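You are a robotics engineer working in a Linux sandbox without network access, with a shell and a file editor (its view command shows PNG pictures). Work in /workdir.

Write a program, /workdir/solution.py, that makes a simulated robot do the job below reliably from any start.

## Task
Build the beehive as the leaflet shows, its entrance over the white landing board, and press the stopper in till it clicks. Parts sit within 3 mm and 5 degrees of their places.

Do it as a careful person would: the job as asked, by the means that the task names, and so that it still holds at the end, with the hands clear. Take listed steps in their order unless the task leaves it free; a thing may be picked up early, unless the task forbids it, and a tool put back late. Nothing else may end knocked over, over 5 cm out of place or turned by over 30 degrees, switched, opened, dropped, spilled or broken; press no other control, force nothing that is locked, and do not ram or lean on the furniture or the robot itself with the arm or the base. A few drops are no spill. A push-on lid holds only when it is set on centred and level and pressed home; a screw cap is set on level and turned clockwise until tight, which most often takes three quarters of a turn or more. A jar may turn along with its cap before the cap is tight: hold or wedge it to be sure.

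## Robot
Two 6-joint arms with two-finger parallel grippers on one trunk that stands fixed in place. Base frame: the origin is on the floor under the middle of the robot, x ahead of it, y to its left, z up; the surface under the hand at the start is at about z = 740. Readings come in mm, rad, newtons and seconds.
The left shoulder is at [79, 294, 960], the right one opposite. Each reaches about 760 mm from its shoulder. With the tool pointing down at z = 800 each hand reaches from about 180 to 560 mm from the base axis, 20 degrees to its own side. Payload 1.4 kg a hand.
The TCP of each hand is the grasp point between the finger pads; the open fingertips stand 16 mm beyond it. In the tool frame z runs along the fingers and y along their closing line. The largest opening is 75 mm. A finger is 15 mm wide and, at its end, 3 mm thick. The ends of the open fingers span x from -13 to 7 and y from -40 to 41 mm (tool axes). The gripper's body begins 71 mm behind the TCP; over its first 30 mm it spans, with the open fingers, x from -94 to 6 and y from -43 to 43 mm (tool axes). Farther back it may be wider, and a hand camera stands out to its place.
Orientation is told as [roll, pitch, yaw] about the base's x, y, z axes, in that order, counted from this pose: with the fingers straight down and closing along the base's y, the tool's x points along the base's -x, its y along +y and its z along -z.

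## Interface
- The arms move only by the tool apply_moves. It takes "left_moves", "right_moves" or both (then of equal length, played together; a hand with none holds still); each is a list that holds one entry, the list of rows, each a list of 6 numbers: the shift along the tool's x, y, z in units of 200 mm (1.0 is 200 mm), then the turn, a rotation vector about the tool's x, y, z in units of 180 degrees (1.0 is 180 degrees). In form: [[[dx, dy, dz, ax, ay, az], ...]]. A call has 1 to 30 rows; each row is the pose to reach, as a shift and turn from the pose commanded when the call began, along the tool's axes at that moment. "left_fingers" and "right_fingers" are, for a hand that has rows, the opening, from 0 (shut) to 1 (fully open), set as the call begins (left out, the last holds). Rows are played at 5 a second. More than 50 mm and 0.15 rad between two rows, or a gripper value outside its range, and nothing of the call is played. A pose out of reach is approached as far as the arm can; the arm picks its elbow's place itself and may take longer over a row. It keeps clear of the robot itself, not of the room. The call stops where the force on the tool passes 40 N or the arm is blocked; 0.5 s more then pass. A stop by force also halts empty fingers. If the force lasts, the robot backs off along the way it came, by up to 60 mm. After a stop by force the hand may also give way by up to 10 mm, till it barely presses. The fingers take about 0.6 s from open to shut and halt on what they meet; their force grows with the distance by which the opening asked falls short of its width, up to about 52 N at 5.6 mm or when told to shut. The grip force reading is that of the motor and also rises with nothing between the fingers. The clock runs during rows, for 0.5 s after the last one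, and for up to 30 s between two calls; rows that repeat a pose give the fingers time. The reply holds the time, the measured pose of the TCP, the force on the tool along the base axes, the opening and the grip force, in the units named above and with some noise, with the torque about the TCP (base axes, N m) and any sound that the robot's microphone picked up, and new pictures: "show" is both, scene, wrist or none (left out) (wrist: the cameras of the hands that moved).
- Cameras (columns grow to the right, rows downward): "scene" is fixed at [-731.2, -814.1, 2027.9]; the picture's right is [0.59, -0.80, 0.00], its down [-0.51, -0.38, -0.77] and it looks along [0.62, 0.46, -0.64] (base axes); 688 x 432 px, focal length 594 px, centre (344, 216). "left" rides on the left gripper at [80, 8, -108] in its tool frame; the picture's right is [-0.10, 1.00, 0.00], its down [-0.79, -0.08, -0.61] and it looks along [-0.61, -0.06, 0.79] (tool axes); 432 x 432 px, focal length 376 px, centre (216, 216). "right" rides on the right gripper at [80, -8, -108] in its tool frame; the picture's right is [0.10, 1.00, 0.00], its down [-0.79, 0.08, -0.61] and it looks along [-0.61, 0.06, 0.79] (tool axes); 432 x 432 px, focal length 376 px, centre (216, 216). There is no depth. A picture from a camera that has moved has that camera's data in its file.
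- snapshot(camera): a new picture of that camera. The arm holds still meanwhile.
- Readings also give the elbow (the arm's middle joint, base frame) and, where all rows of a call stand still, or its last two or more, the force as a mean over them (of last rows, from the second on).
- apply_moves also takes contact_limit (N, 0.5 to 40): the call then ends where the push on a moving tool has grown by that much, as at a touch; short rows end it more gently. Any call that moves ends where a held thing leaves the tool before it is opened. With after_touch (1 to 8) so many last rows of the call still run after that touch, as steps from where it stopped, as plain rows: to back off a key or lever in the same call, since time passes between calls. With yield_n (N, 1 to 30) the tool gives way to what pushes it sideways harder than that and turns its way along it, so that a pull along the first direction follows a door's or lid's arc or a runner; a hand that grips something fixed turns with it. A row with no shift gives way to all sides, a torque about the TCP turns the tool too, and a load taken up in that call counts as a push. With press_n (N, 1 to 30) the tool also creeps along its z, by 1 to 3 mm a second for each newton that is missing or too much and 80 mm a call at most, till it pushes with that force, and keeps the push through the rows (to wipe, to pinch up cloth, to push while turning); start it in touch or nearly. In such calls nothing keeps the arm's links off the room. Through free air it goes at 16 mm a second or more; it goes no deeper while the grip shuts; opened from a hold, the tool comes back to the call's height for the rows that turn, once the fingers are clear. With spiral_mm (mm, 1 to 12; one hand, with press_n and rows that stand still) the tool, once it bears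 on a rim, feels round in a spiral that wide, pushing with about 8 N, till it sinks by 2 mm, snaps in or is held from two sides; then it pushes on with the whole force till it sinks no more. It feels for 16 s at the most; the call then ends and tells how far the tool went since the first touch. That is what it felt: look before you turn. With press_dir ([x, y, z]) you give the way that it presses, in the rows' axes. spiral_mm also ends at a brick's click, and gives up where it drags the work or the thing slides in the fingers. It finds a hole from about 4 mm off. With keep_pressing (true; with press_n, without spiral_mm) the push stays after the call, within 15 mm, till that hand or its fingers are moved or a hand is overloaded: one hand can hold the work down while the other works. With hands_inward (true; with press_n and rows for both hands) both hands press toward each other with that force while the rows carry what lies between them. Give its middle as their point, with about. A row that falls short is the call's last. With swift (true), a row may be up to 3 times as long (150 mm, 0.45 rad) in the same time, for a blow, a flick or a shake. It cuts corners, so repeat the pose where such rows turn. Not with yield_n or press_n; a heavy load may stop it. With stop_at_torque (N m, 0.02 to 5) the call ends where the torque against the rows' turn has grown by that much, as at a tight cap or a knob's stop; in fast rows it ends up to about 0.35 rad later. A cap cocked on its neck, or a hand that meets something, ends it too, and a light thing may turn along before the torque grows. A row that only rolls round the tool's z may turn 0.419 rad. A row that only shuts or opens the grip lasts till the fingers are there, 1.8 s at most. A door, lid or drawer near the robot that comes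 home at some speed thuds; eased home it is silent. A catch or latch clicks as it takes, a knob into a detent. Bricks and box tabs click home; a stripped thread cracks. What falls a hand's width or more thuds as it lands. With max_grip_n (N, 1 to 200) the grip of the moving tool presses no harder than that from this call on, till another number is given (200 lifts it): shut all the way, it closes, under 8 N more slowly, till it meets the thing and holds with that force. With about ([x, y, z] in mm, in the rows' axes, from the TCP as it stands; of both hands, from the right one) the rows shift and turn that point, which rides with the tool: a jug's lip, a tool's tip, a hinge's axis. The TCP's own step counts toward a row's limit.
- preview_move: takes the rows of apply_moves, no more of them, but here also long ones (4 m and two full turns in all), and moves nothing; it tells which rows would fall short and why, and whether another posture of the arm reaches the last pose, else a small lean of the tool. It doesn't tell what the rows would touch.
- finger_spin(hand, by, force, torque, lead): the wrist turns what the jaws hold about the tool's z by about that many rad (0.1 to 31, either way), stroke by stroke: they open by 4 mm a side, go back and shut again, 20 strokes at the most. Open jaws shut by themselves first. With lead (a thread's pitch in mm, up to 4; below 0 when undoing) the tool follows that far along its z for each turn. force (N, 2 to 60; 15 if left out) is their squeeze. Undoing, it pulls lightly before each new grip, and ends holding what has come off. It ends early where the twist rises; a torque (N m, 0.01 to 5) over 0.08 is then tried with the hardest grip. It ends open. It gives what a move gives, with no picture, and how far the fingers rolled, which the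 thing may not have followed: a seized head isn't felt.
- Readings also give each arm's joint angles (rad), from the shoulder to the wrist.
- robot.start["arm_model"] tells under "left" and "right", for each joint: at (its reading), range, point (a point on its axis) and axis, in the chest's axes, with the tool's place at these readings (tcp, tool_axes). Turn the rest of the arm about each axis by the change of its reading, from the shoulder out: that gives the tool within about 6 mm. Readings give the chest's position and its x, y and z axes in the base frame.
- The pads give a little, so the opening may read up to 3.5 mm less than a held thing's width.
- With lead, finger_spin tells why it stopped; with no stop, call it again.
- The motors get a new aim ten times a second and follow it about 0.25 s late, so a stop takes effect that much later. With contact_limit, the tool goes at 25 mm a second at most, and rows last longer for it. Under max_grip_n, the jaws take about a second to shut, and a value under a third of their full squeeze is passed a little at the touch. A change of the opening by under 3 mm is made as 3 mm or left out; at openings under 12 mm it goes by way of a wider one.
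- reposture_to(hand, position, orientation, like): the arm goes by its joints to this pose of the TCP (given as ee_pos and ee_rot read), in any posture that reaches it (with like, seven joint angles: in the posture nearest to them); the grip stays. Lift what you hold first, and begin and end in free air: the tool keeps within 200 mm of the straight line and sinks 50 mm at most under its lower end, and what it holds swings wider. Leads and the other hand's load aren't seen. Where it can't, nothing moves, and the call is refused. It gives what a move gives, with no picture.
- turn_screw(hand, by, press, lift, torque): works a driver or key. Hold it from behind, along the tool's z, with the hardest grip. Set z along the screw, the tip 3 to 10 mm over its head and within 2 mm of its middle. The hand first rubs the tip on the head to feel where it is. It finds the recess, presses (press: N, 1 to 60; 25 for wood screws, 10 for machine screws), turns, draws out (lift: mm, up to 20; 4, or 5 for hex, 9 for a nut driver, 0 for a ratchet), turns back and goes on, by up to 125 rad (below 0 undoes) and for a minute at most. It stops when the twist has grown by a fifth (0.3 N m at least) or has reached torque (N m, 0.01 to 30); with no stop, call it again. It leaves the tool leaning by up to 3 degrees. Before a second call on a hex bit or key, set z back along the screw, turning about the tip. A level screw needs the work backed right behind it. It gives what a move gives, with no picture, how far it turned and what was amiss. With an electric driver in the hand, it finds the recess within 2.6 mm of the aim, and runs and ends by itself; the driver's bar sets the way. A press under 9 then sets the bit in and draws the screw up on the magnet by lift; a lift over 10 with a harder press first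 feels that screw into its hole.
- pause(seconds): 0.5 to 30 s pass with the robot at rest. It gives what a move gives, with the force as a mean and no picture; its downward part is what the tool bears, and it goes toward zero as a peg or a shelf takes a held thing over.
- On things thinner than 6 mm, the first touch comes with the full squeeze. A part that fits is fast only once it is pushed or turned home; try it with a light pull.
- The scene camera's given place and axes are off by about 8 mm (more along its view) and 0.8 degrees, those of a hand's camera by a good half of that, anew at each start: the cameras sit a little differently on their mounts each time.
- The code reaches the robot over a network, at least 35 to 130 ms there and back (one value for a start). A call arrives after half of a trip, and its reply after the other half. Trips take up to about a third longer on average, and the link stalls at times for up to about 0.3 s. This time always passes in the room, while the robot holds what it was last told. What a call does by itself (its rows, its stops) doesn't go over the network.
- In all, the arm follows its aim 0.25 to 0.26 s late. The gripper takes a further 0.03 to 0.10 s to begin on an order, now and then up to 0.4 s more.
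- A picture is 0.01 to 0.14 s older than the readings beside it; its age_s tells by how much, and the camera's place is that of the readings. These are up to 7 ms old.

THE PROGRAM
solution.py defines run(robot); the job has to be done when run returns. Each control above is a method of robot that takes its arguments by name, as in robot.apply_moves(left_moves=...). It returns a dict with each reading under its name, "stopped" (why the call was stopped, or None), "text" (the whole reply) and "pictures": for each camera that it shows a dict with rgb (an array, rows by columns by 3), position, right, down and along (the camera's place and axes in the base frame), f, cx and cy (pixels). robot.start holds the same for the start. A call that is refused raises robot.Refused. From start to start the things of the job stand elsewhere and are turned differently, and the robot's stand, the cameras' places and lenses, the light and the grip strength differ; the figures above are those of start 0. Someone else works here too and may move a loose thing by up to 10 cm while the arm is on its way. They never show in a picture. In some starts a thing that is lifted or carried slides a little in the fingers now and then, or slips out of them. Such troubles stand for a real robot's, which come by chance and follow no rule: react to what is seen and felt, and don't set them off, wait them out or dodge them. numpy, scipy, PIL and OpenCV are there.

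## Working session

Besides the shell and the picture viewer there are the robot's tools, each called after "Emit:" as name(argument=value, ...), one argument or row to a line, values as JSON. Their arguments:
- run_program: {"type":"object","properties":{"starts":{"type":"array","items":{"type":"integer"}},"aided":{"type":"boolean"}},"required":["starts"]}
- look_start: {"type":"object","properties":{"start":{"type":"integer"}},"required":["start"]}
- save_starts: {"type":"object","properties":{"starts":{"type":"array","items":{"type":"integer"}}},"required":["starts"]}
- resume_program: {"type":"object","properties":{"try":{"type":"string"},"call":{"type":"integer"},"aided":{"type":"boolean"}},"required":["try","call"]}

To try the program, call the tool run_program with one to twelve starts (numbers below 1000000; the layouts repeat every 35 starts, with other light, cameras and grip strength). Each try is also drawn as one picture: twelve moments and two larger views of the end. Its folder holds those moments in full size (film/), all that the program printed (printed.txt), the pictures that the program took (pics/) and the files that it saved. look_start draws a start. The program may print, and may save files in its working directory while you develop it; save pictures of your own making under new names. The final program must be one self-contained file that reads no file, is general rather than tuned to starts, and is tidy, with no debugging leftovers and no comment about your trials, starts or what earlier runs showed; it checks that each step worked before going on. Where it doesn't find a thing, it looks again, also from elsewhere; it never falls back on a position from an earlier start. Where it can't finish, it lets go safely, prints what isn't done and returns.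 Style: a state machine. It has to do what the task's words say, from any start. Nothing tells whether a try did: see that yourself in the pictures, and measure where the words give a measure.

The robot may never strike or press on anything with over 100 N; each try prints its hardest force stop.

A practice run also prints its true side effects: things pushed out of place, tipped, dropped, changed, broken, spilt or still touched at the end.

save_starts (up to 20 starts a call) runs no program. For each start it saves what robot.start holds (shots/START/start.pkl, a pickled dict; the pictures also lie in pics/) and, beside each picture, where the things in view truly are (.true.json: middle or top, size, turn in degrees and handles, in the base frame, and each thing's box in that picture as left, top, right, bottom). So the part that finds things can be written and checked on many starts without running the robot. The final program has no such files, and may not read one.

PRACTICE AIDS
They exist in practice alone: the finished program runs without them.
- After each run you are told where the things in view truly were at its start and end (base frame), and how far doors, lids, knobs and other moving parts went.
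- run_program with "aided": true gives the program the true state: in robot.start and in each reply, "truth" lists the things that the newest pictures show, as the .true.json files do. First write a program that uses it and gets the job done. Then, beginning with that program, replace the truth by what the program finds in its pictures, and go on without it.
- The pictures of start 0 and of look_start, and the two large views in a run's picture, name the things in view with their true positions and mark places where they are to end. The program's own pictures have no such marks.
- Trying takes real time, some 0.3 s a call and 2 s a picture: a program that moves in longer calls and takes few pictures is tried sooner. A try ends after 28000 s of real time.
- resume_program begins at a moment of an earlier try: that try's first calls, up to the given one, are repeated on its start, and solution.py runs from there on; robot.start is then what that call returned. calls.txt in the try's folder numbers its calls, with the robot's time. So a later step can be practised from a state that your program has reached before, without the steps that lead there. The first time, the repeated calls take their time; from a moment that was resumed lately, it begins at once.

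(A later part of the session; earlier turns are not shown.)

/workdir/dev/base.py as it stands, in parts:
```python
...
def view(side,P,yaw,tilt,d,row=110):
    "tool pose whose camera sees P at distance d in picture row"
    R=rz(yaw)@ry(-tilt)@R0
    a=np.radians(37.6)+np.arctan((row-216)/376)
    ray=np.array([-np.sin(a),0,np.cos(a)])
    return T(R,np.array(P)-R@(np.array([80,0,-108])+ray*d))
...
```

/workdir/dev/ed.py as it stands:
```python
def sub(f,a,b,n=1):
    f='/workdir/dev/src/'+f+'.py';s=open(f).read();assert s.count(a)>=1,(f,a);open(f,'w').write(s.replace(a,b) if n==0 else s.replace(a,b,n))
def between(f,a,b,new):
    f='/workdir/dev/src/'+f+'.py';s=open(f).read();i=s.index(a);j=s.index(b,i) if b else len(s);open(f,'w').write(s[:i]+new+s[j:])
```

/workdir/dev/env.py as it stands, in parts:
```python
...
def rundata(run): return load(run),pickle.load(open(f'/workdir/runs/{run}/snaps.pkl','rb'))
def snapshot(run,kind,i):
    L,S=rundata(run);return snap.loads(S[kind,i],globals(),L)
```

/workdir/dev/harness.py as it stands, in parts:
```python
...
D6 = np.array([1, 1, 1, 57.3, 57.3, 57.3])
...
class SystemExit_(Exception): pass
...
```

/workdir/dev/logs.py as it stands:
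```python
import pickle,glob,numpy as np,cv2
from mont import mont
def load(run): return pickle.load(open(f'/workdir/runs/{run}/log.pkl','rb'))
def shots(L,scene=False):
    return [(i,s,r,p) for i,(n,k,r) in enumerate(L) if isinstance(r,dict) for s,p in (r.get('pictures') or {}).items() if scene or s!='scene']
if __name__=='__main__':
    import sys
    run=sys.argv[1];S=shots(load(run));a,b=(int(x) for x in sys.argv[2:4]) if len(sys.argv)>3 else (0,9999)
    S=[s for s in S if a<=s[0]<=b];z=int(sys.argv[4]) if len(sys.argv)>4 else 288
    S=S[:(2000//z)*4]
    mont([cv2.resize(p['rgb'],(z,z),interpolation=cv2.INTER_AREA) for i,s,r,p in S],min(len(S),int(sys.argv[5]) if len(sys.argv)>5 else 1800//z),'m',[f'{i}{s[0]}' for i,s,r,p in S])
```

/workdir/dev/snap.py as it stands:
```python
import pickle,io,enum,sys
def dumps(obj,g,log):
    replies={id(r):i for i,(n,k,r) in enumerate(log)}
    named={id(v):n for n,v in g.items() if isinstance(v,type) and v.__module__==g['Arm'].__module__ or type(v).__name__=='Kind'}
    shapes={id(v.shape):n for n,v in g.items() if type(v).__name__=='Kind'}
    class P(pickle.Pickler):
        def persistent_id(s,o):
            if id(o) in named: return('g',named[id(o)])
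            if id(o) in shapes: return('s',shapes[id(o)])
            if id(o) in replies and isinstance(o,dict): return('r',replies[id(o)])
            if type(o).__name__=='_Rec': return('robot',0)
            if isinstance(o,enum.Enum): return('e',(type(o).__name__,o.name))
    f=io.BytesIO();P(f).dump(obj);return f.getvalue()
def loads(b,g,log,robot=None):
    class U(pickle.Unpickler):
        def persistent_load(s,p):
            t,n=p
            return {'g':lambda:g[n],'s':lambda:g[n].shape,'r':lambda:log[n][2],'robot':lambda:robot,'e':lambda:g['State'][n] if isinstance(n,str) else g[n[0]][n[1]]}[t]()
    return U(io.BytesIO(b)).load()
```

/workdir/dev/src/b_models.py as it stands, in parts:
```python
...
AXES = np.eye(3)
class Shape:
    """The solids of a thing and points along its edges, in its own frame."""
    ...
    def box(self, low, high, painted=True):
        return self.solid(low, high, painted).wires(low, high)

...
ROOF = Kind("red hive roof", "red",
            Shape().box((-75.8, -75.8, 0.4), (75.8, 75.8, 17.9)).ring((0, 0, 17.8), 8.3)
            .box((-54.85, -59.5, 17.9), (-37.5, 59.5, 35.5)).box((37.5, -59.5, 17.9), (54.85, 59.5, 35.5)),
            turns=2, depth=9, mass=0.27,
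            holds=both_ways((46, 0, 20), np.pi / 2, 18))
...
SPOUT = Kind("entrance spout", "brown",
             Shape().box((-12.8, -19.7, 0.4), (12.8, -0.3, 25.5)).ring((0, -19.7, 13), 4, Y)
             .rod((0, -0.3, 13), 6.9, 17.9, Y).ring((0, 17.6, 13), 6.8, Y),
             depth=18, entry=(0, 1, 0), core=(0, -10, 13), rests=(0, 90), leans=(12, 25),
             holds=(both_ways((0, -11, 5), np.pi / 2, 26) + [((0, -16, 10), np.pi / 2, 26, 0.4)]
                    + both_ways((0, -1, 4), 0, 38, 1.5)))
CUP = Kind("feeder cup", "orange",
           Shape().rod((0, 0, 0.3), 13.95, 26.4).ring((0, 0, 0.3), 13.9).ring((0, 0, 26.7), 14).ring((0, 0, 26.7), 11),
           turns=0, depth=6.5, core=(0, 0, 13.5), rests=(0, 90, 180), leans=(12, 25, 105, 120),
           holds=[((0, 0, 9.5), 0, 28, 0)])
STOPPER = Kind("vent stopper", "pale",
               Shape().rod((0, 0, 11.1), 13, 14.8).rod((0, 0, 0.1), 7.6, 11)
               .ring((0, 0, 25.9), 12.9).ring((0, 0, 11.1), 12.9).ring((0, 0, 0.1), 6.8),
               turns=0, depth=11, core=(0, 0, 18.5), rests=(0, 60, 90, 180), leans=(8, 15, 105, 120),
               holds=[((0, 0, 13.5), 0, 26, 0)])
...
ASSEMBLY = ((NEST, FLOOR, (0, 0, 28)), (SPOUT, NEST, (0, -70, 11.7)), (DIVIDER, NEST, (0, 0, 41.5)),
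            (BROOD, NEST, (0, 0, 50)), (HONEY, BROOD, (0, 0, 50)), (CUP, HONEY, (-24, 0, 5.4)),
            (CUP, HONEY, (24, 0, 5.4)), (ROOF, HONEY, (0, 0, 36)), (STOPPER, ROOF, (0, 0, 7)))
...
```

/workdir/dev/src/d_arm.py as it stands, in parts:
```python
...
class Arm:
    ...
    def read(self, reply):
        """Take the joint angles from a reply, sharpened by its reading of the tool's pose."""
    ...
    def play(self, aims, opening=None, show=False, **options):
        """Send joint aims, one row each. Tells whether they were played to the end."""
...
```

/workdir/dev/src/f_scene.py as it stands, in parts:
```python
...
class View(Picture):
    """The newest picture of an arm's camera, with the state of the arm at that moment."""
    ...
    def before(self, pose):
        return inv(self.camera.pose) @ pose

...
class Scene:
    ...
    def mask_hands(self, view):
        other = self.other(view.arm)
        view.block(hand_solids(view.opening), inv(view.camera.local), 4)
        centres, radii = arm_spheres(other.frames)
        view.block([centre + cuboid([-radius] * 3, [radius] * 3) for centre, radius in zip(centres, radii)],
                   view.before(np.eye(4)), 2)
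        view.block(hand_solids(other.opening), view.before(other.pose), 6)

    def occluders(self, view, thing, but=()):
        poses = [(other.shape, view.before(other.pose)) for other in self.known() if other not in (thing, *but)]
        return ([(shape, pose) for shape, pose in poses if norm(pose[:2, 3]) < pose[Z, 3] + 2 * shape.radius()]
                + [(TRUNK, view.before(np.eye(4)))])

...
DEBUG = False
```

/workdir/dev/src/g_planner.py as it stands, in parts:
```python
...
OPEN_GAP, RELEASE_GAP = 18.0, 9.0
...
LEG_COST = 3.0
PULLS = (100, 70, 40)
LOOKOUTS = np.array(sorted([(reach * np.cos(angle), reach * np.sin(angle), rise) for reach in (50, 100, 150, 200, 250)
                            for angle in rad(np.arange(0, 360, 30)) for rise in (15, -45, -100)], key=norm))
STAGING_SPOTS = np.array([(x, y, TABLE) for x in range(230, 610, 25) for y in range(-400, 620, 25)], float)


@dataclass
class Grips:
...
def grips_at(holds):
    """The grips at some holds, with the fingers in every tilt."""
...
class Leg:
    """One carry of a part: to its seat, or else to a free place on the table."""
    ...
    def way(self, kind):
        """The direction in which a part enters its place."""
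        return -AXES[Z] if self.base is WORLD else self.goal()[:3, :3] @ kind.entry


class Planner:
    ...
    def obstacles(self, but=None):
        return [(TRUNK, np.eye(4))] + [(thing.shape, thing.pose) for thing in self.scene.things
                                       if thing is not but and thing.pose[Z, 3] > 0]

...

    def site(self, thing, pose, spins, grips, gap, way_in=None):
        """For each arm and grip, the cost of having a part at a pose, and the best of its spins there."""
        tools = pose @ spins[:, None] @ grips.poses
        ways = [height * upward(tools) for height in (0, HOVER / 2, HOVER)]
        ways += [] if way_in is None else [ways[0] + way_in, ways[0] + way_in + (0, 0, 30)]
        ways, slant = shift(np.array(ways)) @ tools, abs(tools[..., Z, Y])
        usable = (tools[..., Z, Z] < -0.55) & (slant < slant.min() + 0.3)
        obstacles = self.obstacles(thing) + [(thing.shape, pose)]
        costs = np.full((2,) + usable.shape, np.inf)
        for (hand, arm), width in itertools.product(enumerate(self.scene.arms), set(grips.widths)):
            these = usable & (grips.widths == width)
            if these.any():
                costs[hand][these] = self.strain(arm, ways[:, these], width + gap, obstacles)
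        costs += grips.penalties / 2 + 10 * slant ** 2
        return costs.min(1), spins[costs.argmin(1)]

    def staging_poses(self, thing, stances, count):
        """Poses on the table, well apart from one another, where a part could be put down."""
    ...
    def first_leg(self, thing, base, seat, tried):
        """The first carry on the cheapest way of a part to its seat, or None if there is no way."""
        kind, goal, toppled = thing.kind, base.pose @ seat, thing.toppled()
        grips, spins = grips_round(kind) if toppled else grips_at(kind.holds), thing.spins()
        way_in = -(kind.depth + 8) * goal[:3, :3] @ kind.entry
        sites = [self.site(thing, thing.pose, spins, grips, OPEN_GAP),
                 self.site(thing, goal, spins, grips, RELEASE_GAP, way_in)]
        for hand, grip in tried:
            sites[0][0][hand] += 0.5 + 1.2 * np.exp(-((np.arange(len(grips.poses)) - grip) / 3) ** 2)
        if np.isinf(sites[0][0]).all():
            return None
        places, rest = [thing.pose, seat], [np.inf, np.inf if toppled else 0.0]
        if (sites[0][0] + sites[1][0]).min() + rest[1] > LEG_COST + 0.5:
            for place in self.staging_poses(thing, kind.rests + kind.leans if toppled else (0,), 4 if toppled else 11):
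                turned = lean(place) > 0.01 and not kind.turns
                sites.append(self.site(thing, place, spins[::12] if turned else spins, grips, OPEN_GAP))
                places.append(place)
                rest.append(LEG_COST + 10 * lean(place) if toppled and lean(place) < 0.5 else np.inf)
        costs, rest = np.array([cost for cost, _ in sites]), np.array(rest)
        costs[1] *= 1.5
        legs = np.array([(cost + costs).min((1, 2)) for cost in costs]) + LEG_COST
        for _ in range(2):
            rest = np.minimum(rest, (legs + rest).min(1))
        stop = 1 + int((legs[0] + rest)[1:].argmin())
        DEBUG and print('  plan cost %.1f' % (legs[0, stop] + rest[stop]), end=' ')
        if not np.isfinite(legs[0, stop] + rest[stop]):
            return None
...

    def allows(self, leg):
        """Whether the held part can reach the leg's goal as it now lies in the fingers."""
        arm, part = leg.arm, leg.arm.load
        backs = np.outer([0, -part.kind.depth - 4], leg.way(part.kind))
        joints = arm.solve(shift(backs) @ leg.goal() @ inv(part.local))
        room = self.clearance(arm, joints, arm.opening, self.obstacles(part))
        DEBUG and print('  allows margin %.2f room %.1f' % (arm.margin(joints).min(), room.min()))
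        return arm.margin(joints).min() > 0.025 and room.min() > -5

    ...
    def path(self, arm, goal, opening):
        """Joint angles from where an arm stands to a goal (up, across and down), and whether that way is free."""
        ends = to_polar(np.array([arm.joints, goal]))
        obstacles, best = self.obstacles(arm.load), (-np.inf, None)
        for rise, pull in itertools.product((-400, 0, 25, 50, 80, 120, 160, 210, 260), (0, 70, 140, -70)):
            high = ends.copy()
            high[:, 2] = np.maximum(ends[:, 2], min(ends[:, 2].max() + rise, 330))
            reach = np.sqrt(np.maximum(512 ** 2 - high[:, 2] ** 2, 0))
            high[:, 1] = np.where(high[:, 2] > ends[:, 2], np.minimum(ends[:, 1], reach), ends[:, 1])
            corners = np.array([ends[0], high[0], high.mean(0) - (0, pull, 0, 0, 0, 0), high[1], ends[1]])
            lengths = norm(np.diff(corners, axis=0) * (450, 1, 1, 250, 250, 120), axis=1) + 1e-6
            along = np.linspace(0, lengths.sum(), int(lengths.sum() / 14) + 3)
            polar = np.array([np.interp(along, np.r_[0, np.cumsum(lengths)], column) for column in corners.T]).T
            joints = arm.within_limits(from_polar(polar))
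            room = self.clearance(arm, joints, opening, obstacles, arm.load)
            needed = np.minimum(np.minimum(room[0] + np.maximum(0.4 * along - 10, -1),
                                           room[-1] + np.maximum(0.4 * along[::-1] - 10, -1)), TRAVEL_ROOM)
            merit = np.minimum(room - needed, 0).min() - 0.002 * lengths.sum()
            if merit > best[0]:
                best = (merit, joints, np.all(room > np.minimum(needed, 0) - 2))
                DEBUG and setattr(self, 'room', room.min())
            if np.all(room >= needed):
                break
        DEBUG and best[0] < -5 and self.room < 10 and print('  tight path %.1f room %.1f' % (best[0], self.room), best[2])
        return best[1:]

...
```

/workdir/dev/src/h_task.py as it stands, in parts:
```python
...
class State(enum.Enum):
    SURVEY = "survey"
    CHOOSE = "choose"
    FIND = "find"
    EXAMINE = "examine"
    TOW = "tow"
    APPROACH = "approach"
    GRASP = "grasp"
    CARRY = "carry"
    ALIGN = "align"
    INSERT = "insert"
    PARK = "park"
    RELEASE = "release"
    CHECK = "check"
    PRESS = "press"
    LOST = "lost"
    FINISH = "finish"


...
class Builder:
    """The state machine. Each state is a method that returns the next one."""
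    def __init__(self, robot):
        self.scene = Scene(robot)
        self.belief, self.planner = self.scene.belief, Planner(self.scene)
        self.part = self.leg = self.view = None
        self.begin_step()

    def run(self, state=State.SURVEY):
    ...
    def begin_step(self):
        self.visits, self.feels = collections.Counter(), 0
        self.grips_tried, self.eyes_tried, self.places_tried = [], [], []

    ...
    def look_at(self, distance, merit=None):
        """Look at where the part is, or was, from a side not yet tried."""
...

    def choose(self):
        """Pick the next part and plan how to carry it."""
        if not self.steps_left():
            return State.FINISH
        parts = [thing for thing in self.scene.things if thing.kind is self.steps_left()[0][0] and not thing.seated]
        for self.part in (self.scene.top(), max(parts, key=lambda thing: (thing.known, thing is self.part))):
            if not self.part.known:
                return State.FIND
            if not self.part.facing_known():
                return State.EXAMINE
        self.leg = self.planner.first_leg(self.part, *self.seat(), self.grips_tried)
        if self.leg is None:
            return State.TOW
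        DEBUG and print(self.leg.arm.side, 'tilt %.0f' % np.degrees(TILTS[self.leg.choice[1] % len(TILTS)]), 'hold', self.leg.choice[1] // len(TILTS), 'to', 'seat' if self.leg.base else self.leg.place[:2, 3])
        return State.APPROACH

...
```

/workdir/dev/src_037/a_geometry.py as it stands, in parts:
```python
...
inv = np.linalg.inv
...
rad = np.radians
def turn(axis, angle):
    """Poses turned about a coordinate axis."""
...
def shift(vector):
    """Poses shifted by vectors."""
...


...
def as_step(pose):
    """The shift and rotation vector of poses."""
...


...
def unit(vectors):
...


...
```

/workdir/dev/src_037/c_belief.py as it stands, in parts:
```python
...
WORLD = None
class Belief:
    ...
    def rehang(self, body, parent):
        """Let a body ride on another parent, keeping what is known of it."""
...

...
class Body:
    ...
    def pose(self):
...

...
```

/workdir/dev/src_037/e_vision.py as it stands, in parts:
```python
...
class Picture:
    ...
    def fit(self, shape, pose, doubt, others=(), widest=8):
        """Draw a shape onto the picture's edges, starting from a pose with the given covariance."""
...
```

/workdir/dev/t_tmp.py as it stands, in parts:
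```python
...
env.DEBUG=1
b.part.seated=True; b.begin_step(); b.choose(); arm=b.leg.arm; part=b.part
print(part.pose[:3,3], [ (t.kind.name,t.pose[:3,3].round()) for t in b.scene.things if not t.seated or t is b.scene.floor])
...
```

```bash
cd /workdir/dev; cat > e1.py <<'E'
from ed import *
sub('g_planner','''PULLS = (100, 70, 40)
''','''PULLS = (100, 70, 40)
# How high the hive stands by the time that its last parts are due.
LATE_HEIGHTS = {CUP: 168, ROOF: 168, STOPPER: 200}
# Paths to try: how far each rises, how far it draws in on the way, and how it swerves in polar terms.
DETOURS = (list(itertools.product((-400, 0, 25, 50, 80, 120, 160, 210, 260), (0, 70, 140, -70), [np.zeros(6)]))
           + list(itertools.product((50, 160), [0], np.kron([[1], [-1]], np.diag([0.15, 50, 50, 0.4, 0.4, 0.7])))))
''')
sub('g_planner','''    def site(self, thing, pose, spins, grips, gap, way_in=None):''','''    def site(self, thing, pose, spins, grips, gap, way_in=None, foreseen=()):''')
sub('g_planner','''self.obstacles(thing) + [(thing.shape, pose)]''','''self.obstacles(thing) + [(thing.shape, pose), *foreseen]''')
between('g_planner','''        costs, rest = np.array([cost for cost, _ in sites]), np.array(rest)''','''    def allows(''','''        sites[1][0][:] *= 1.5
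        costs, rest = np.array([cost for cost, _ in sites]), np.array(rest)
        legs = np.array([(cost + costs).min((1, 2)) for cost in costs]) + LEG_COST
        for _ in range(2):
            rest = np.minimum(rest, (legs + rest).min(1))
        stop = 1 + int((legs[0] + rest)[1:].argmin())
        DEBUG and print('  plan cost %.1f' % (legs[0, stop] + rest[stop]), end=' ')
        if not np.isfinite(legs[0, stop] + rest[stop]):
            return None
        return self.leg(grips, sites[0], sites[stop], base if stop == 1 else WORLD, places[stop])

    def leg(self, grips, start, end, base, place):
        """The carry from one site to another with the arm and grip that suit both best."""
        hand, grip = np.unravel_index((start[0] + end[0]).argmin(), start[0].shape)
        here, there = start[1][hand, grip], end[1][hand, grip]
        return Leg(self.scene.arms[hand], here @ grips.poses[grip], grips.widths[grip], base,
                   place @ there @ inv(here), (hand, grip))

    def clearing(self, thing):
        """A carry that takes a part from where the grown hive would shut it in, or None if there is no need."""
        grips, spins = grips_at(thing.kind.holds), thing.spins()
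        hive = [(Shape().box((-72, -72, 0), (72, 72, LATE_HEIGHTS[thing.kind])), self.scene.floor.pose)]
        now, later = (self.site(thing, thing.pose, spins, grips, OPEN_GAP, foreseen=more) for more in ((), hive))
        if later[0].min() <= now[0].min() + LEG_COST:
            return None
        choices = [(self.site(thing, place, spins, grips, OPEN_GAP, foreseen=hive), place)
                   for place in self.staging_poses(thing, (0,), 11)]
        site, place = min(choices, key=lambda choice: (now[0] + choice[0][0]).min() + choice[0][0].min())
        return self.leg(grips, now, site, WORLD, place) if np.isfinite(now[0] + site[0]).any() else None

''')
between('g_planner','''        obstacles, best = self.obstacles(arm.load), (-np.inf, None)''','''            reach = np.sqrt(''','''        obstacles, best = self.obstacles(arm.load), (-np.inf, None, False)
        for rise, pull, swerve in DETOURS:
            if best[2] and swerve.any():
                break
            high = ends.copy()
            high[:, 2] = np.maximum(ends[:, 2], min(ends[:, 2].max() + rise, 330))
''')
sub('g_planner','''            corners = np.array([ends[0], high[0], high.mean(0) - (0, pull, 0, 0, 0, 0), high[1], ends[1]])
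''','''            corners = np.array([ends[0], high[0], high.mean(0) - (0, pull, 0, 0, 0, 0), high[1], ends[1]])
            corners[1:-1] += swerve
''')
sub('h_task','''    CHOOSE = "choose"
''','''    CLEAR = "clear"
    CHOOSE = "choose"
''')
sub('h_task','''        self.part = self.leg = self.view = None
''','''        self.part = self.leg = self.view = None
        self.late_parts = [thing for thing in self.scene.things if thing.kind in LATE_HEIGHTS]
''')
sub('h_task','''    def choose(self):
        """Pick the next part and plan how to carry it."""
''','''    def clear(self):
        """While the hive is low, move aside a part that it would shut in later."""
        self.part = self.late_parts.pop()
        self.leg = self.planner.clearing(self.part) if self.part.known and self.scene.floor.known else None
        DEBUG and self.leg and print('  clearing', self.leg.arm.side, 'to', self.leg.place[:2, 3])
        return State.CHOOSE if self.leg is None else State.APPROACH

    def choose(self):
        """Pick the next part and plan how to carry it."""
        if self.late_parts:
            return State.CLEAR
''')
E
python3 e1.py; cat >> t_tmp.py <<'E'
import time
b,st=snapshot('037_start59','state',[i for k,i in sorted(rundata('037_start59')[1]) if k=='state'][1]); print(st)
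for t in b.scene.things:
    if t.kind in LATE_HEIGHTS:
        t0=time.time(); l=b.planner.clearing(t); print(t.kind.name,t.pose[:2,3],l and (l.arm.side,l.place[:2,3],l.choice),time.time()-t0)
E
sed -i 's/^b.part.seated=True; /b.late_parts=[]; b.part.seated=True; /' t_tmp.py; python3 t_tmp.py | tail -48
```

```text
[506.  47. 994.] 29.0 0
[ 515.   42. 1006.] 29.0 0
[ 523.   37. 1019.] 29.0 0
[ 531.   32. 1031.] 28.9 0
[ 539.   27. 1045.] 28.9 0
[ 546.   27. 1049.] 28.7 0
[ 551.   28. 1050.] 28.6 0
[ 557.   29. 1051.] 28.4 0
[ 563.   31. 1053.] 28.3 0
[ 569.   33. 1054.] 28.3 0
[ 575.   34. 1056.] 28.2 0
[ 581.   36. 1058.] 28.3 0
[ 587.   39. 1060.] 28.3 0
[ 593.   41. 1062.] 28.4 0
[ 599.   43. 1065.] 28.5 0
[ 604.   45. 1067.] 28.8 0
[ 610.   48. 1070.] 29.0 0
[ 616.   51. 1072.] 29.4 0
[ 622.   54. 1075.] 29.8 0
[ 628.   57. 1078.] 30.4 0
[ 634.   60. 1082.] 31.1 0
[ 640.   63. 1085.] 31.9 0
[ 645.   66. 1088.] 33.0 0
[ 650.   69. 1088.] 34.1 0
[ 651.   69. 1073.] 33.6 0
[ 651.   69. 1057.] 33.6 0
[ 652.   69. 1042.] 33.8 0
[ 652.   68. 1027.] 34.1 0
[ 653.   68. 1011.] 34.7 0
[653.  68. 996.] 35.4 0
[653.  68. 981.] 36.3 0
[654.  68. 966.] 37.3 0
[654.  68. 951.] 38.5 0
[654.  68. 936.] 35.1 4
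[654.  68. 921.] 32.8 4
[654.  68. 907.] 27.1 4
[654.  68. 892.] 17.3 4
[653.  68. 877.] 9.5 4
[653.  68. 863.] 6.8 4
[653.  68. 849.] -1.8 4
[652.  69. 834.] -1.1 4
[652.  69. 820.] -0.2 4
['hive floor', 'yellow nest box', 'green brood box', 'blue honey box', 'red hive roof', 'leaflet', 'honey jar', 'honey jar', 'stopper holder', 'brood divider', 'entrance spout', 'feeder cup', 'feeder cup', 'vent stopper']
State.CHOOSE
red hive roof [ 623.84 -139.46] None 0.02001500129699707
feeder cup [ 493.17 -106.4 ] None 0.3110229969024658
feeder cup [654.32  61.17] ('left', array([330.,   0.]), (np.int64(0), np.int64(10))) 2.415808916091919
vent stopper [ 365.45 -319.76] None 0.238433837890625
```

```bash
cd /workdir/dev; cat > e1.py <<'E'
from ed import *
sub('g_planner','''            sites[0][0][hand] += 0.5 + 1.2 * np.exp(-((np.arange(len(grips.poses)) - grip) / 3) ** 2)
''','''            apart = np.arange(len(grips.poses)) - grip
            sites[0][0][hand] += 0.5 + 1.2 * np.exp(-(apart / 3) ** 2)
            sites[0][0][hand, (apart == 0) & (tried.count((hand, grip)) > 3)] = np.inf
''')
E
python3 e1.py; cat >> harness.py <<'E'

_check, _seat = Builder.check, Builder.seat
def _seat2(self):
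    base, seat = _seat(self); c = shift(SPOUT.core)
    return base, seat @ c @ turn(Y, rad(self.__dict__.get('roll', 0))) @ inv(c)
def _check2(self):
    nxt = _check(self); want = open('/workdir/dev/inject.txt').read().split()
    if 'creep' in want and self.part.kind is SPOUT and self.part.seated:
        part = self.part; out = unit(1.0 * AXES[Z] - self.leg.way(SPOUT))
        self.look_at(170, lambda eye: 8 * unit(eye - part.pose[:3, 3]) @ out)
        arm = self.view.arm; pose = self.view.before(part.pose); goal = self.view.before(self.scene.things[1].pose @ shift(ASSEMBLY[1][2]))
        for k in range(7):
            if k: REC.pause(seconds=30); REC.pause(seconds=20)
            arm.play([arm.aim], show=True); v = View(arm); self.scene.mask_hands(v)
            s = v.fit(part.shape, pose, np.diag(np.square([.5, .5, .3, .005, .1, .01])), self.scene.occluders(v, part), 2); pose = s.pose
            print('  creep t %.0f q %.2f' % (REC.clock, s.quality), np.array2string(as_step(inv(goal) @ pose) * D6, precision=2), [(t['centre'], t['tilt']) for t in REC.fresh.get('entrance spout', [])])
        self.rolls = self.__dict__.get('rolls', [2, -2, 0])
        if not self.rolls: raise SystemExit_()
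        self.roll = self.rolls.pop(0); print('ROLL', self.roll)
        part.seated = False; part.fallen = True; self.belief.rehang(part, WORLD); self.begin_step()
    return nxt
Builder.check, Builder.seat = _check2, _seat2
E
echo creep > inject.txt; cat ../mk.sh; cd ..; ./mk.sh
```

```text
#!/bin/sh
cd /workdir; cat dev/src/*.py dev/harness.py > solution.py; python3 -c "import ast;ast.parse(open('solution.py').read())" && wc -l solution.py
2325 solution.py
```

Emit:
run_program(
  starts=[60,59,7,19],
  aided=true,
)

```text
start 60: the program ran to its end; ended at 868 s after 266 calls; force stops 0; side effects: none; picture: runs/038_start60/film.png
truly, at the start (base frame, mm): hive floor middle [377.0, 63.0, 759.0], turned -90.0 degrees; yellow nest box middle [297.0, 280.0, 770.0], turned -77.0 degrees; entrance spout middle [684.0, -237.0, 753.0], turned 152.0 degrees; brood divider middle [314.0, -266.0, 752.0], turned 73.0 degrees; green brood box middle [474.0, 336.0, 770.0], turned -93.0 degrees; blue honey box middle [468.0, 558.0, 763.0], turned 39.0 degrees; feeder cup middle [546.0, -15.0, 753.0], turned -121.0 degrees; feeder cup middle [578.0, -326.0, 753.0], turned 20.0 degrees; red hive roof middle [495.0, -189.0, 758.0], turned -93.0 degrees; vent stopper middle [484.0, -368.0, 753.0], turned -158.0 degrees; stopper holder middle [420.0, -345.0, 748.0], turned -90.0 degrees; leaflet middle [718.0, 97.0, 873.0], turned -88.0 degrees
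truly, at the end (base frame, mm): hive floor middle [377.0, 63.0, 759.0], turned -89.0 degrees; yellow nest box middle [242.0, 228.0, 770.0], turned -2.0 degrees; entrance spout middle [240.0, 155.0, 763.0], turned 1.0 degrees; brood divider middle [314.0, -266.0, 752.0], turned 73.0 degrees; green brood box middle [474.0, 336.0, 770.0], turned -93.0 degrees; blue honey box middle [468.0, 558.0, 763.0], turned 39.0 degrees; feeder cup middle [546.0, -15.0, 753.0], turned -121.0 degrees; feeder cup middle [578.0, -326.0, 753.0], turned 20.0 degrees; red hive roof middle [495.0, -189.0, 758.0], turned -93.0 degrees; vent stopper middle [484.0, -368.0, 753.0], turned -158.0 degrees; stopper holder middle [420.0, -345.0, 748.0], turned -90.0 degrees
Not done: the vent stopper is not in its place.
real 1090 cpu 66 sim 868.0 calls 267 pics 179

start 59: the program ran to its end; ended at 1649 s after 235 calls; force stops 0; side effects: none; picture: runs/038_start59/film.png
truly, at the start (base frame, mm): hive floor middle [501.0, 82.0, 759.0], turned -180.0 degrees; yellow nest box middle [440.0, 270.0, 770.0], turned -90.0 degrees; entrance spout middle [302.0, -170.0, 753.0], turned 69.0 degrees; brood divider middle [465.0, -216.0, 752.0], turned 174.0 degrees; green brood box middle [616.0, 277.0, 770.0], turned 89.0 degrees; blue honey box middle [447.0, 456.0, 763.0], turned -113.0 degrees; feeder cup middle [495.0, -106.0, 753.0], turned -172.0 degrees; feeder cup middle [656.0, 62.0, 753.0], turned -73.0 degrees; red hive roof middle [623.0, -138.0, 758.0], turned -81.0 degrees; vent stopper middle [367.0, -319.0, 753.0], turned -32.0 degrees; stopper holder middle [520.0, -345.0, 748.0], turned -90.0 degrees
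truly, at the end (base frame, mm): hive floor middle [501.0, 82.0, 759.0], turned -180.0 degrees; yellow nest box middle [501.0, 67.0, 798.0], turned -179.0 degrees; entrance spout middle [500.0, 138.0, 791.0], turned -179.0 degrees; brood divider middle [465.0, -216.0, 752.0], turned 174.0 degrees; green brood box middle [616.0, 277.0, 770.0], turned 89.0 degrees; blue honey box middle [447.0, 456.0, 763.0], turned -113.0 degrees; feeder cup middle [495.0, -106.0, 753.0], turned -172.0 degrees; feeder cup middle [334.0, -3.0, 753.0], turned -98.0 degrees; red hive roof middle [623.0, -138.0, 758.0], turned -81.0 degrees; vent stopper middle [367.0, -319.0, 753.0], turned -32.0 degrees; leaflet middle [841.0, 183.0, 873.0], turned -93.0 degrees; stopper holder middle [520.0, -345.0, 748.0], turned -90.0 degrees
<run_path>.SystemExit_
real 1659 cpu 52 sim 1649.0 calls 236 pics 109

start 7: the program ran to its end; ended at 1177 s after 239 calls; force stops 0; side effects: none; picture: runs/038_start7/film.png
truly, at the start (base frame, mm): hive floor middle [359.0, 60.0, 759.0], turned -80.0 degrees; yellow nest box middle [231.0, 260.0, 770.0], turned -86.0 degrees; entrance spout middle [307.0, -179.0, 753.0], turned -6.0 degrees; brood divider middle [225.0, -306.0, 752.0], turned 164.0 degrees; green brood box middle [442.0, 288.0, 770.0], turned -104.0 degrees; blue honey box middle [443.0, 513.0, 763.0], turned 7.0 degrees; feeder cup middle [326.0, -99.0, 753.0], turned 82.0 degrees; feeder cup middle [521.0, -402.0, 753.0], turned -29.0 degrees; red hive roof middle [474.0, -135.0, 758.0], turned -92.0 degrees; vent stopper middle [321.0, -401.0, 753.0], turned 93.0 degrees; stopper holder middle [370.0, -345.0, 748.0], turned -90.0 degrees; leaflet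 middle [682.0, 139.0, 873.0], turned -85.0 degrees
truly, at the end (base frame, mm): hive floor middle [359.0, 62.0, 759.0], turned -80.0 degrees; yellow nest box middle [312.0, 97.0, 798.0], turned -84.0 degrees; entrance spout middle [256.0, 227.0, 753.0], turned 0.0 degrees; brood divider middle [225.0, -306.0, 752.0], turned 164.0 degrees; green brood box middle [442.0, 288.0, 770.0], turned -104.0 degrees; blue honey box middle [443.0, 513.0, 763.0], turned 7.0 degrees; feeder cup middle [326.0, -99.0, 753.0], turned 82.0 degrees; feeder cup middle [521.0, -402.0, 753.0], turned -29.0 degrees; red hive roof middle [474.0, -135.0, 758.0], turned -92.0 degrees; vent stopper middle [321.0, -401.0, 753.0], turned 93.0 degrees; stopper holder middle [370.0, -345.0, 748.0], turned -90.0 degrees
Not done: the vent stopper is not in its place.
real 1476 cpu 93 sim 1177.2 calls 240 pics 134

start 19: the program ran to its end; ended at 1134 s after 252 calls; force stops 0; side effects: none; picture: runs/038_start19/film.png
truly, at the start (base frame, mm): hive floor middle [371.0, 63.0, 759.0], turned 98.0 degrees; yellow nest box middle [289.0, 287.0, 770.0], turned -102.0 degrees; entrance spout middle [318.0, -98.0, 753.0], turned 74.0 degrees; brood divider middle [263.0, -254.0, 752.0], turned 4.0 degrees; green brood box middle [465.0, 270.0, 770.0], turned -90.0 degrees; blue honey box middle [327.0, 523.0, 763.0], turned 83.0 degrees; feeder cup middle [617.0, -280.0, 753.0], turned 68.0 degrees; feeder cup middle [220.0, -136.0, 753.0], turned 53.0 degrees; red hive roof middle [443.0, -163.0, 758.0], turned -93.0 degrees; stopper holder middle [370.0, -345.0, 748.0], turned -90.0 degrees; leaflet middle [670.0, 81.0, 873.0], turned -95.0 degrees
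truly, at the end (base frame, mm): hive floor middle [371.0, 63.0, 759.0], turned 98.0 degrees; yellow nest box middle [356.0, 61.0, 798.0], turned 98.0 degrees; entrance spout middle [427.0, 70.0, 791.0], turned 98.0 degrees; brood divider middle [263.0, -254.0, 752.0], turned 4.0 degrees; green brood box middle [465.0, 270.0, 770.0], turned -90.0 degrees; blue honey box middle [327.0, 523.0, 763.0], turned 83.0 degrees; feeder cup middle [617.0, -280.0, 753.0], turned 68.0 degrees; feeder cup middle [220.0, -136.0, 753.0], turned 53.0 degrees; red hive roof middle [443.0, -163.0, 758.0], turned -93.0 degrees; vent stopper middle [432.0, -440.0, 753.0], turned 42.0 degrees; stopper holder middle [370.0, -345.0, 748.0], turned -90.0 degrees
Not done: the vent stopper is not in its place.
real 1287 cpu 78 sim 1133.9 calls 253 pics 151
```

```bash
cd /workdir/runs; for s in 59 19 7 60; do echo "=== $s"; grep -E "creep|ROLL" 038_start$s/out.txt | cut -c1-130; done
```

```text
=== 59
  creep t 222 q 0.86 [ 0.11 -0.89 -1.21  3.16  0.2   0.24] [([500.0, 138.0, 791.0], 3)]
  creep t 274 q 0.22 [-0.28 -1.22 -1.44  3.23  1.33  0.17] [([500.0, 138.0, 791.0], 3)]
  creep t 326 q 0.29 [-0.37 -1.25 -1.52  3.24  1.38  0.21] [([500.0, 138.0, 791.0], 3)]
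  creep t 378 q 0.23 [-0.42 -1.43 -1.63  3.25  2.54  0.22] [([500.0, 138.0, 791.0], 3)]
  creep t 430 q 0.27 [-0.36 -1.12 -1.45  3.22  1.2   0.23] [([500.0, 138.0, 791.0], 3)]
  creep t 482 q 0.24 [-0.24 -0.78 -1.19  3.14  1.34  0.28] [([500.0, 138.0, 791.0], 3)]
  creep t 534 q 0.24 [-0.15 -0.62 -1.03  3.12  1.43  0.34] [([500.0, 138.0, 791.0], 3)]
ROLL 2
  creep t 581 q 0.86 [-0.53 -0.18 -1.29  3.2   3.56  0.97] [([499.0, 138.0, 791.0], 4)]
  creep t 634 q 0.21 [-0.68 -0.26 -1.28  3.2   1.56  0.92] [([499.0, 138.0, 791.0], 4)]
  creep t 686 q 0.22 [-0.9  -0.47 -1.42  3.23  2.79  0.95] [([499.0, 138.0, 791.0], 4)]
  creep t 738 q 0.26 [-1.15 -0.39 -1.42  3.18  3.83  0.99] [([499.0, 138.0, 791.0], 4)]
  creep t 790 q 0.25 [-1.21 -0.08 -1.24  3.12  4.49  1.07] [([499.0, 138.0, 791.0], 4)]
  creep t 842 q 0.25 [-1.58 -0.24 -1.42  3.18  6.27  0.99] [([499.0, 138.0, 791.0], 4)]
  creep t 894 q 0.25 [-1.41 -0.29 -1.48  3.19  5.55  0.95] [([499.0, 138.0, 791.0], 4)]
ROLL -2
  creep t 963 q 0.84 [-0.13 -0.48 -1.36  3.21 -0.71  1.01] [([500.0, 138.0, 791.0], 4)]
  creep t 1015 q 0.29 [-0.1  -0.34 -1.2   3.17 -1.21  0.98] [([500.0, 138.0, 791.0], 4)]
  creep t 1067 q 0.28 [-0.58 -0.07 -1.07  3.1  -1.53  0.68] [([500.0, 138.0, 791.0], 4)]
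  creep t 1119 q 0.39 [-0.68 -0.3  -1.22  3.16 -3.94  0.64] [([500.0, 138.0, 791.0], 4)]
  creep t 1171 q 0.44 [-0.6  -0.27 -1.17  3.14 -5.1   0.7 ] [([500.0, 138.0, 791.0], 4)]
  creep t 1223 q 0.44 [-0.74 -0.2  -1.11  3.12 -5.56  0.63] [([500.0, 138.0, 791.0], 4)]
  creep t 1275 q 0.42 [-0.81 -0.2  -1.09  3.09 -5.36  0.65] [([500.0, 138.0, 791.0], 4)]
ROLL 0
  creep t 1337 q 0.85 [-0.17 -0.35 -1.28  3.2   0.69  1.01] [([500.0, 138.0, 791.0], 3)]
  creep t 1389 q 0.22 [-0.12 -0.45 -1.3   3.22 -1.05  1.  ] [([500.0, 138.0, 791.0], 3)]
  creep t 1441 q 0.21 [-0.11 -0.71 -1.45  3.29 -1.41  1.01] [([500.0, 138.0, 791.0], 3)]
  creep t 1493 q 0.26 [ 0.07 -0.61 -1.4   3.29 -1.84  1.08] [([500.0, 138.0, 791.0], 3)]
  creep t 1545 q 0.29 [ 0.18 -0.58 -1.34  3.28 -3.16  1.13] [([500.0, 138.0, 791.0], 3)]
  creep t 1597 q 0.31 [ 0.01 -0.49 -1.27  3.24 -1.97  1.11] [([500.0, 138.0, 791.0], 3)]
  creep t 1649 q 0.31 [-0.02 -0.38 -1.16  3.19 -1.71  1.08] [([500.0, 138.0, 791.0], 3)]
=== 19
  creep t 176 q 0.33 [-0.69 -0.28  0.74  3.19  1.44  1.2 ] [([426.0, 71.0, 791.0], 3)]
  creep t 228 q 0.17 [-0.65 -0.3   0.73  3.18  1.42  1.36] [([426.0, 71.0, 791.0], 3)]
  creep t 280 q 0.20 [-0.88 -0.01  0.77  3.17  0.88  1.34] [([426.0, 71.0, 791.0], 3)]
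  creep t 332 q 0.21 [-0.86 -0.04  0.77  3.16  0.6   1.31] [([426.0, 71.0, 791.0], 3)]
  creep t 384 q 0.25 [-0.82  0.02  0.76  3.18 -1.55  1.27] [([426.0, 71.0, 791.0], 3)]
  creep t 436 q 0.24 [-0.95  0.14  0.81  3.19 -2.84  1.32] [([426.0, 71.0, 791.0], 3)]
  creep t 488 q 0.21 [-0.92  0.34  0.79  3.15 -1.88  1.24] [([426.0, 71.0, 791.0], 3)]
ROLL 2
  creep t 567 q 0.21 [-0.8  -0.22 -1.38  3.47  1.02  0.98] [([426.0, 70.0, 791.0], 4)]
  creep t 619 q 0.18 [-0.87 -0.49 -1.39  3.52  0.39  1.11] [([426.0, 70.0, 791.0], 4)]
  creep t 671 q 0.22 [-0.73 -0.54 -1.43  3.52  1.32  1.27] [([426.0, 70.0, 791.0], 4)]
  creep t 723 q 0.18 [-0.79 -0.76 -1.42  3.54  1.32  1.23] [([426.0, 70.0, 791.0], 4)]
  creep t 775 q 0.16 [-0.91 -0.71 -1.39  3.56  0.5   1.18] [([426.0, 70.0, 791.0], 4)]
  creep t 827 q 0.23 [-1.07 -0.64 -1.36  3.6  -0.17  1.18] [([426.0, 70.0, 791.0], 4)]
  creep t 878 q 0.17 [-1.13 -0.59 -1.35  3.59 -0.68  1.12] [([426.0, 70.0, 791.0], 4)]
ROLL -2
=== 7
  creep t 148 q 0.72 [-0.19 -0.12 -1.21  3.3  -0.5   0.61] [([304.0, 51.0, 791.0], 3)]
  creep t 200 q 0.43 [-0.36  0.32 -1.21  3.29 -1.09  0.53] [([304.0, 51.0, 791.0], 3)]
  creep t 252 q 0.44 [-0.47  0.69 -1.22  3.29 -1.46  0.5 ] [([304.0, 51.0, 791.0], 3)]
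  creep t 304 q 0.46 [-0.57  0.96 -1.22  3.29 -1.09  0.53] [([304.0, 51.0, 791.0], 3)]
  creep t 356 q 0.49 [-0.54  1.08 -1.21  3.28 -0.37  0.63] [([304.0, 51.0, 791.0], 3)]
  creep t 408 q 0.48 [-0.61  1.15 -1.21  3.29  0.11  0.73] [([304.0, 51.0, 791.0], 3)]
  creep t 460 q 0.51 [-1.11  1.28 -1.21  3.28  1.52  0.79] [([304.0, 51.0, 791.0], 3)]
ROLL 2
  creep t 525 q 0.91 [-0.71 -1.   -1.34  3.61  2.02 -0.14] [([304.0, 51.0, 791.0], 4)]
  creep t 577 q 0.64 [-0.53  0.21 -1.26  3.62  0.88 -0.36] [([304.0, 51.0, 791.0], 4)]
  creep t 629 q 0.64 [-0.92  0.88 -1.17  3.67  1.98 -0.62] [([304.0, 51.0, 791.0], 4)]
  creep t 681 q 0.67 [-1.1   1.19 -1.11  3.73  2.33 -0.83] [([304.0, 51.0, 791.0], 4)]
  creep t 733 q 0.68 [-1.29  1.31 -1.06  3.8   2.56 -1.  ] [([304.0, 51.0, 791.0], 4)]
  creep t 785 q 0.65 [-1.43  1.35 -1.02  3.87  2.14 -1.2 ] [([304.0, 51.0, 791.0], 4)]
  creep t 837 q 0.68 [-1.59  1.41 -0.98  3.95  2.91 -1.24] [([304.0, 51.0, 791.0], 4)]
ROLL -2
=== 60
  creep t 184 q 0.77 [ 0.21 -0.06 -1.34  3.29 -1.42 -0.98] [([321.0, 63.0, 791.0], 3)]
  creep t 236 q 0.27 [ 0.51 -0.05 -1.31  3.26 -1.55 -0.82] [([321.0, 63.0, 791.0], 3)]
  creep t 288 q 0.19 [ 0.57 -0.12 -1.36  3.28 -1.12 -0.72] [([321.0, 63.0, 791.0], 3)]
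  creep t 339 q 0.29 [ 0.57 -0.4  -1.5   3.33 -2.17 -0.68] [([321.0, 63.0, 791.0], 3)]
  creep t 391 q 0.28 [ 0.68 -0.4  -1.49  3.33 -2.24 -0.59] [([321.0, 63.0, 791.0], 3)]
  creep t 443 q 0.27 [ 0.75 -0.38 -1.44  3.31 -3.15 -0.55] [([321.0, 63.0, 791.0], 3)]
  creep t 495 q 0.27 [ 0.89 -0.4  -1.41  3.28 -3.08 -0.48] [([321.0, 63.0, 791.0], 3)]
ROLL 2
```

```bash
cd /workdir/runs; sed -n '/nest box is in/,$p' 038_start60/out.txt | grep -v creep | head -120 | cut -c1-170
```

```text
80 s: the yellow nest box is in its place.
CHOOSE #33 t=80 
  plan cost 20.6 right tilt 42 hold 4 to [ 330.9 -125.5]
APPROACH #33 t=80 entrance spout
  seen SEEN [ 0.8  0.7  0.   0.   0.  -0.2]
  seen SEEN [-6.3 -0.9  0.1  0.   0.  -0.8]
GRASP #42 t=109 
  off grip SEEN [-5.4 -0.2  2.   0.1 -0.3 -0. ]
  in hand SEEN 38.4 [ 1.3  0.4 -1.  -0.7  0.3  0.6]
CARRY #44 t=113 
ALIGN #45 t=118 
  align  S None [-7.7  3.4  3.4 -0.2  0.7  0.1] +- [1.7 1.5 0.4] 
INSERT #47 t=122 
RELEASE #48 t=125 
CHOOSE #51 t=130 
  plan cost 5.0 right tilt 22 hold 2 to seat
APPROACH #51 t=130 entrance spout
  seen SEEN [ 0.3 -0.1  0.  -0.   0.   0.2]
  seen SEEN [ 0.3 -0.2  0.  -0.  -0.   0.2]
GRASP #58 t=146 
  off grip SEEN [-0.8  0.4 -1.9 -0.1 -0.2  0. ]
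  in hand SEEN 25.2 [-0.4  0.3  0.   0.1 -0.2 -0.1]
CARRY #60 t=149 
  carried True [0. 0. 0.] SEEN ['S', 'S'] [-0.1 -0.  -0.   0.  -0.  -0. ]
  allows margin 0.88 room -0.9
ALIGN #61 t=153 
  align  S S [ -0.3 -24.   -1.3  -0.4  -0.5   0.4] +- [0.2 0.6 0.4] | true [  1.  -23.   -1.7] yaw 1 tilt 1
  allows margin 0.89 room -1.3
INSERT #63 t=157 
  mouth [-0.7 -8.9  0.2  0.9  0.2 -0.6] | true [ 0.  -9.  -0.7] yaw 0 tilt 2
  home [-0.2 -1.1 -0.5 -0.4 -0.4 -0.1] | true [ 0.   1.  -0.7] yaw 0 tilt 1
  home [-0.5 -1.6 -0.7 -0.8 -0.1  0.1] | true [-0.   1.  -0.7] yaw 1 tilt 1
  home [-0.5 -1.9  0.2 -1.1 -0.   0. ] | true [ 0.   0.  -0.7] yaw 0 tilt 1
RELEASE #67 t=169 
CHECK #70 t=174 
  check ['S'] [ 0.3 -0.1  0.1 -0.1 -1.4 -0.8] | true [-0.  -1.  -0.1] yaw 1 tilt 3
174 s: the entrance spout is in its place.
ROLL 2
CHOOSE #92 t=495 
  plan cost 5.4 right tilt 22 hold 2 to seat
APPROACH #92 t=495 entrance spout
  seen SEEN [ 0.1  0.   0.  -0.  -0.1  0.1]
  seen SEEN [ 0.2 -0.  -0.1 -0.1 -0.3 -0.1]
GRASP #99 t=512 
  off grip SEEN [ 0.5 -0.2  0.1 -0.1  0.3  0. ]
  in hand SEEN 25.3 [ 0.1  0.  -0.6  0.3 -0.3  0.8]
CARRY #102 t=516 
  carried True [0. 0. 0.] SEEN ['S', 'A'] [-0.  0. -0.  0. -0. -0.]
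  allows margin 0.95 room -4.8
ALIGN #103 t=518 
  align  S A [ -0.7 -26.    3.7  -1.   -0.    0.4] +- [0.2 0.8 0.5] | true [ 0.4 -1.  -0.7] yaw 3 tilt 3
  align  S A [ -0.8 -25.4   3.6  -0.7   0.1   0.1] +- [0.2 0.7 0.4] | true [ 0.4 -0.  -0.7] yaw 2 tilt 4
  align  S A [ -1.  -24.9   3.3  -0.5  -0.    0.2] +- [0.2 0.6 0.4] | true [ 1.5 -1.  -1.7] yaw 2 tilt 4
  align  S A [ -1.  -24.5   3.4  -0.2  -0.1   0.2] +- [0.2 0.6 0.4] | true [ 0.5 -1.  -1.7] yaw 3 tilt 4
  allows margin 0.95 room -5.7
PARK #108 t=530 
CARRY #109 t=531 
ALIGN #110 t=536 
  align  S None [ 7.9  4.9  8.8  0.7 -1.6 -0.6] +- [2.  1.9 0.9] 
INSERT #112 t=540 
RELEASE #113 t=543 
CHOOSE #116 t=548 
  plan cost 6.8 right tilt 22 hold 2 to seat
APPROACH #116 t=548 entrance spout
  seen SEEN [-0.1 -0.6  0.   0.   0.  -0.6]
  seen SEEN [-0.1 -0.6 -0.   0.   0.  -0.6]
GRASP #123 t=562 
  off grip AMISS [-20.8  -5.6 -29.    1.4  -2.4  -0.1]
CHOOSE #125 t=566 
  plan cost 8.2 left tilt 0 hold 1 to [230.  151.1]
APPROACH #125 t=566 entrance spout
  seen GONE [ 0.1  0.   0.   0.  -0.  -0. ]
CHOOSE #128 t=580 
FIND #128 t=580 
CHOOSE #153 t=634 
FIND #153 t=634 
CHOOSE #181 t=695 
FIND #181 t=695 
  tight path -6.1 room 0.4 True
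CHOOSE #211 t=759 
FIND #211 t=759 
CHOOSE #238 t=810 
FIND #238 t=810 
CHOOSE #264 t=864 
FIND #264 t=864 
Not done: the entrance spout is not in its place.
Not done: the brood divider is not in its place.
Not done: the green brood box is not in its place.
Not done: the blue honey box is not in its place.
Not done: the feeder cup is not in its place.
Not done: the feeder cup is not in its place.
Not done: the red hive roof is not in its place.
Not done: the vent stopper is not in its place.
real 1090 cpu 66 sim 868.0 calls 267 pics 179
```

```bash
cd /workdir/dev; cat > t_seq.py <<'E'
"""t_seq.py RUN side from to name..."""
from env import *
run,side,a,b,*names=sys.argv[1:]
L=load(run)
for i in range(int(a),int(b)+1):
    n,k,r=L[i]
    if not isinstance(r,dict): print(i,r); continue
    print(i,r['clock'],n[:5],len(k.get(side+'_moves',[[]])[0]),r[side+'_ee_pos'],r[side+'_ee_rot'],r[side+'_grip_width'],r[side+'_ft_force'],r.get('heard') or '',' | '.join('%s %s y%d t%d'%(t['name'].split()[-2 if 'box' in t['name'] else -1],[int(c) for c in t['centre']],t['yaw'],t['tilt']) for t in r.get('truth') or [] if any(m in t['name'] for m in names)))
E
python3 t_seq.py 038_start60 right 97 104 spout nest floor; for s in 7 19; do sed -n '/ROLL -2/,$p' ../runs/038_start$s/out.txt | head -24 | cut -c1-150; done
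```

```text
97 507.8 apply 9 [305.4, 53.8, 824.8] [-0.018, -0.389, -0.07] 44.2 [-0.9, 0.2, -0.7]  floor [377, 63, 759] y-90 t0 | nest [393, 63, 798] y-90 t0 | spout [321, 63, 791] y-89 t3
98 509.2 apply 4 [306.5, 57.0, 806.6] [-0.009, -0.393, -0.08] 44.2 [2.3, 2.0, 1.8]  floor [377, 63, 759] y-90 t0 | nest [393, 63, 798] y-90 t0 | spout [321, 63, 791] y-89 t3
99 511.5 apply 9 [306.1, 54.8, 803.2] [-0.014, -0.384, -0.08] 44.2 [-1.1, -3.6, 0.5]  floor [377, 63, 759] y-90 t0 | nest [393, 63, 798] y-90 t0 | spout [321, 63, 791] y-89 t3
100 513.4 apply 5 [306.1, 54.8, 803.4] [-0.014, -0.384, -0.08] 25.3 [-1.6, -2.4, -0.9]  floor [377, 63, 759] y-90 t0 | nest [393, 63, 798] y-90 t0 | spout [321, 63, 792] y-90 t3
101 514.7 apply 4 [301.8, 56.0, 803.2] [0.004, -0.417, -0.106] 25.3 [10.0, 6.4, -4.3]  floor [377, 63, 759] y-90 t0 | nest [391, 63, 798] y-90 t0 | spout [320, 63, 791] y-91 t5
102 516.3 apply 5 [297.6, 48.4, 828.8] [-0.035, -0.396, -0.094] 25.3 [1.0, 0.9, -5.6]  floor [377, 63, 759] y-90 t0 | nest [386, 55, 822] y-90 t3 | spout [314, 55, 816] y-91 t4
103 517.9 apply 4 [273.5, 49.4, 827.7] [0.027, -0.276, -0.049] 25.3 [1.9, 5.7, -3.3]  floor [377, 63, 759] y-90 t0 | nest [359, 64, 809] y-86 t7 | spout [287, 58, 812] y-87 t4
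104 519.6 apply 5 [280.4, 54.2, 809.0] [0.049, -0.351, -0.061] 25.3 [-1.1, -0.3, 3.3]  floor [377, 63, 759] y-90 t0 | nest [367, 63, 803] y-90 t5 | spout [296, 63, 797] y-87 t3
ROLL -2
CHOOSE #120 t=837 
  plan cost 15.7 left tilt 18 hold 2 to seat
APPROACH #120 t=837 entrance spout
  seen SEEN [-0.1  0.   0.1 -0.1  0.1  0.2]
  seen SEEN [-0.3  0.1  0.1 -0.1  0.3  0.4]
GRASP #125 t=852 
  off grip SEEN [ 0.4 -0.1  0.5 -0.  -0.3 -0. ]
  in hand SEEN 25.3 [-0.5 -0.2 -0.5  0.1  1.1  0.1]
CARRY #128 t=858 
  carried True [0. 0. 0.] SEEN ['S', 'A'] [-0. -0.  0. -0. -0.  0.]
  allows margin 0.92 room -1.3
ALIGN #129 t=859 
  align  S A [ -5.6 -29.3   4.8  -2.4   1.2  -0.2] +- [0.2 0.6 0.4] | true [-1.5 -0.6 -1.7] yaw 1 tilt 1
  align  S A [ -4.5 -26.7   4.5  -0.5   0.8  -0.8] +- [0.2 0.6 0.4] | true [-0.5 -0.7 -1.7] yaw 1 tilt 2
  align  S A [ -4.3 -25.9   4.2  -0.6   1.   -0.7] +- [0.2 0.6 0.4] | true [-1.5 -0.6 -1.7] yaw 1 tilt 2
  align  S A [ -4.3 -25.5   4.2  -0.3   1.3  -0.6] +- [0.2 0.5 0.4] | true [-0.3 -0.6 -1.7] yaw 2 tilt 2
  allows margin 0.91 room -0.7
INSERT #135 t=872 
  mouth [  7.7 -13.2   3.2   0.9  -1.1  -0.5] | true [-0.5 -0.7 -1.7] yaw 1 tilt 4
  home [  8.4 -14.6   3.2  -2.1  -0.7  -0.8] | true [-0.6 -1.7 -0.7] yaw 1 tilt 3
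  home [  8.4 -14.8   3.3  -2.1  -1.   -0.7] | true [-1.5 -0.6 -0.7] yaw 1 tilt 3
  home [  8.4 -14.8   3.3  -2.   -1.2  -0.7] | true [-1.5 -0.6 -0.7] yaw 1 tilt 4
ALIGN #139 t=887 
ROLL -2
CHOOSE #142 t=878 
  plan cost 18.3 left tilt 0 hold 1 to [303.9 275. ]
APPROACH #142 t=878 entrance spout
  seen AMISS [ 0.  0.  0.  0.  0. -0.]
  seen AMISS [ 0.2  0.1 -0.2  0.  -0.   0. ]
FIND #145 t=891 
  tight path -12.1 room 9.1 True
CHOOSE #164 t=933 
FIND #164 t=933 
CHOOSE #188 t=985 
FIND #188 t=985 
CHOOSE #211 t=1041 
FIND #211 t=1041 
CHOOSE #231 t=1087 
FIND #231 t=1087 
CHOOSE #250 t=1130 
FIND #250 t=1130 
Not done: the entrance spout is not in its place.
Not done: the brood divider is not in its place.
Not done: the green brood box is not in its place.
Not done: the blue honey box is not in its place.
Not done: the feeder cup is not in its place.
Not done: the feeder cup is not in its place.
```

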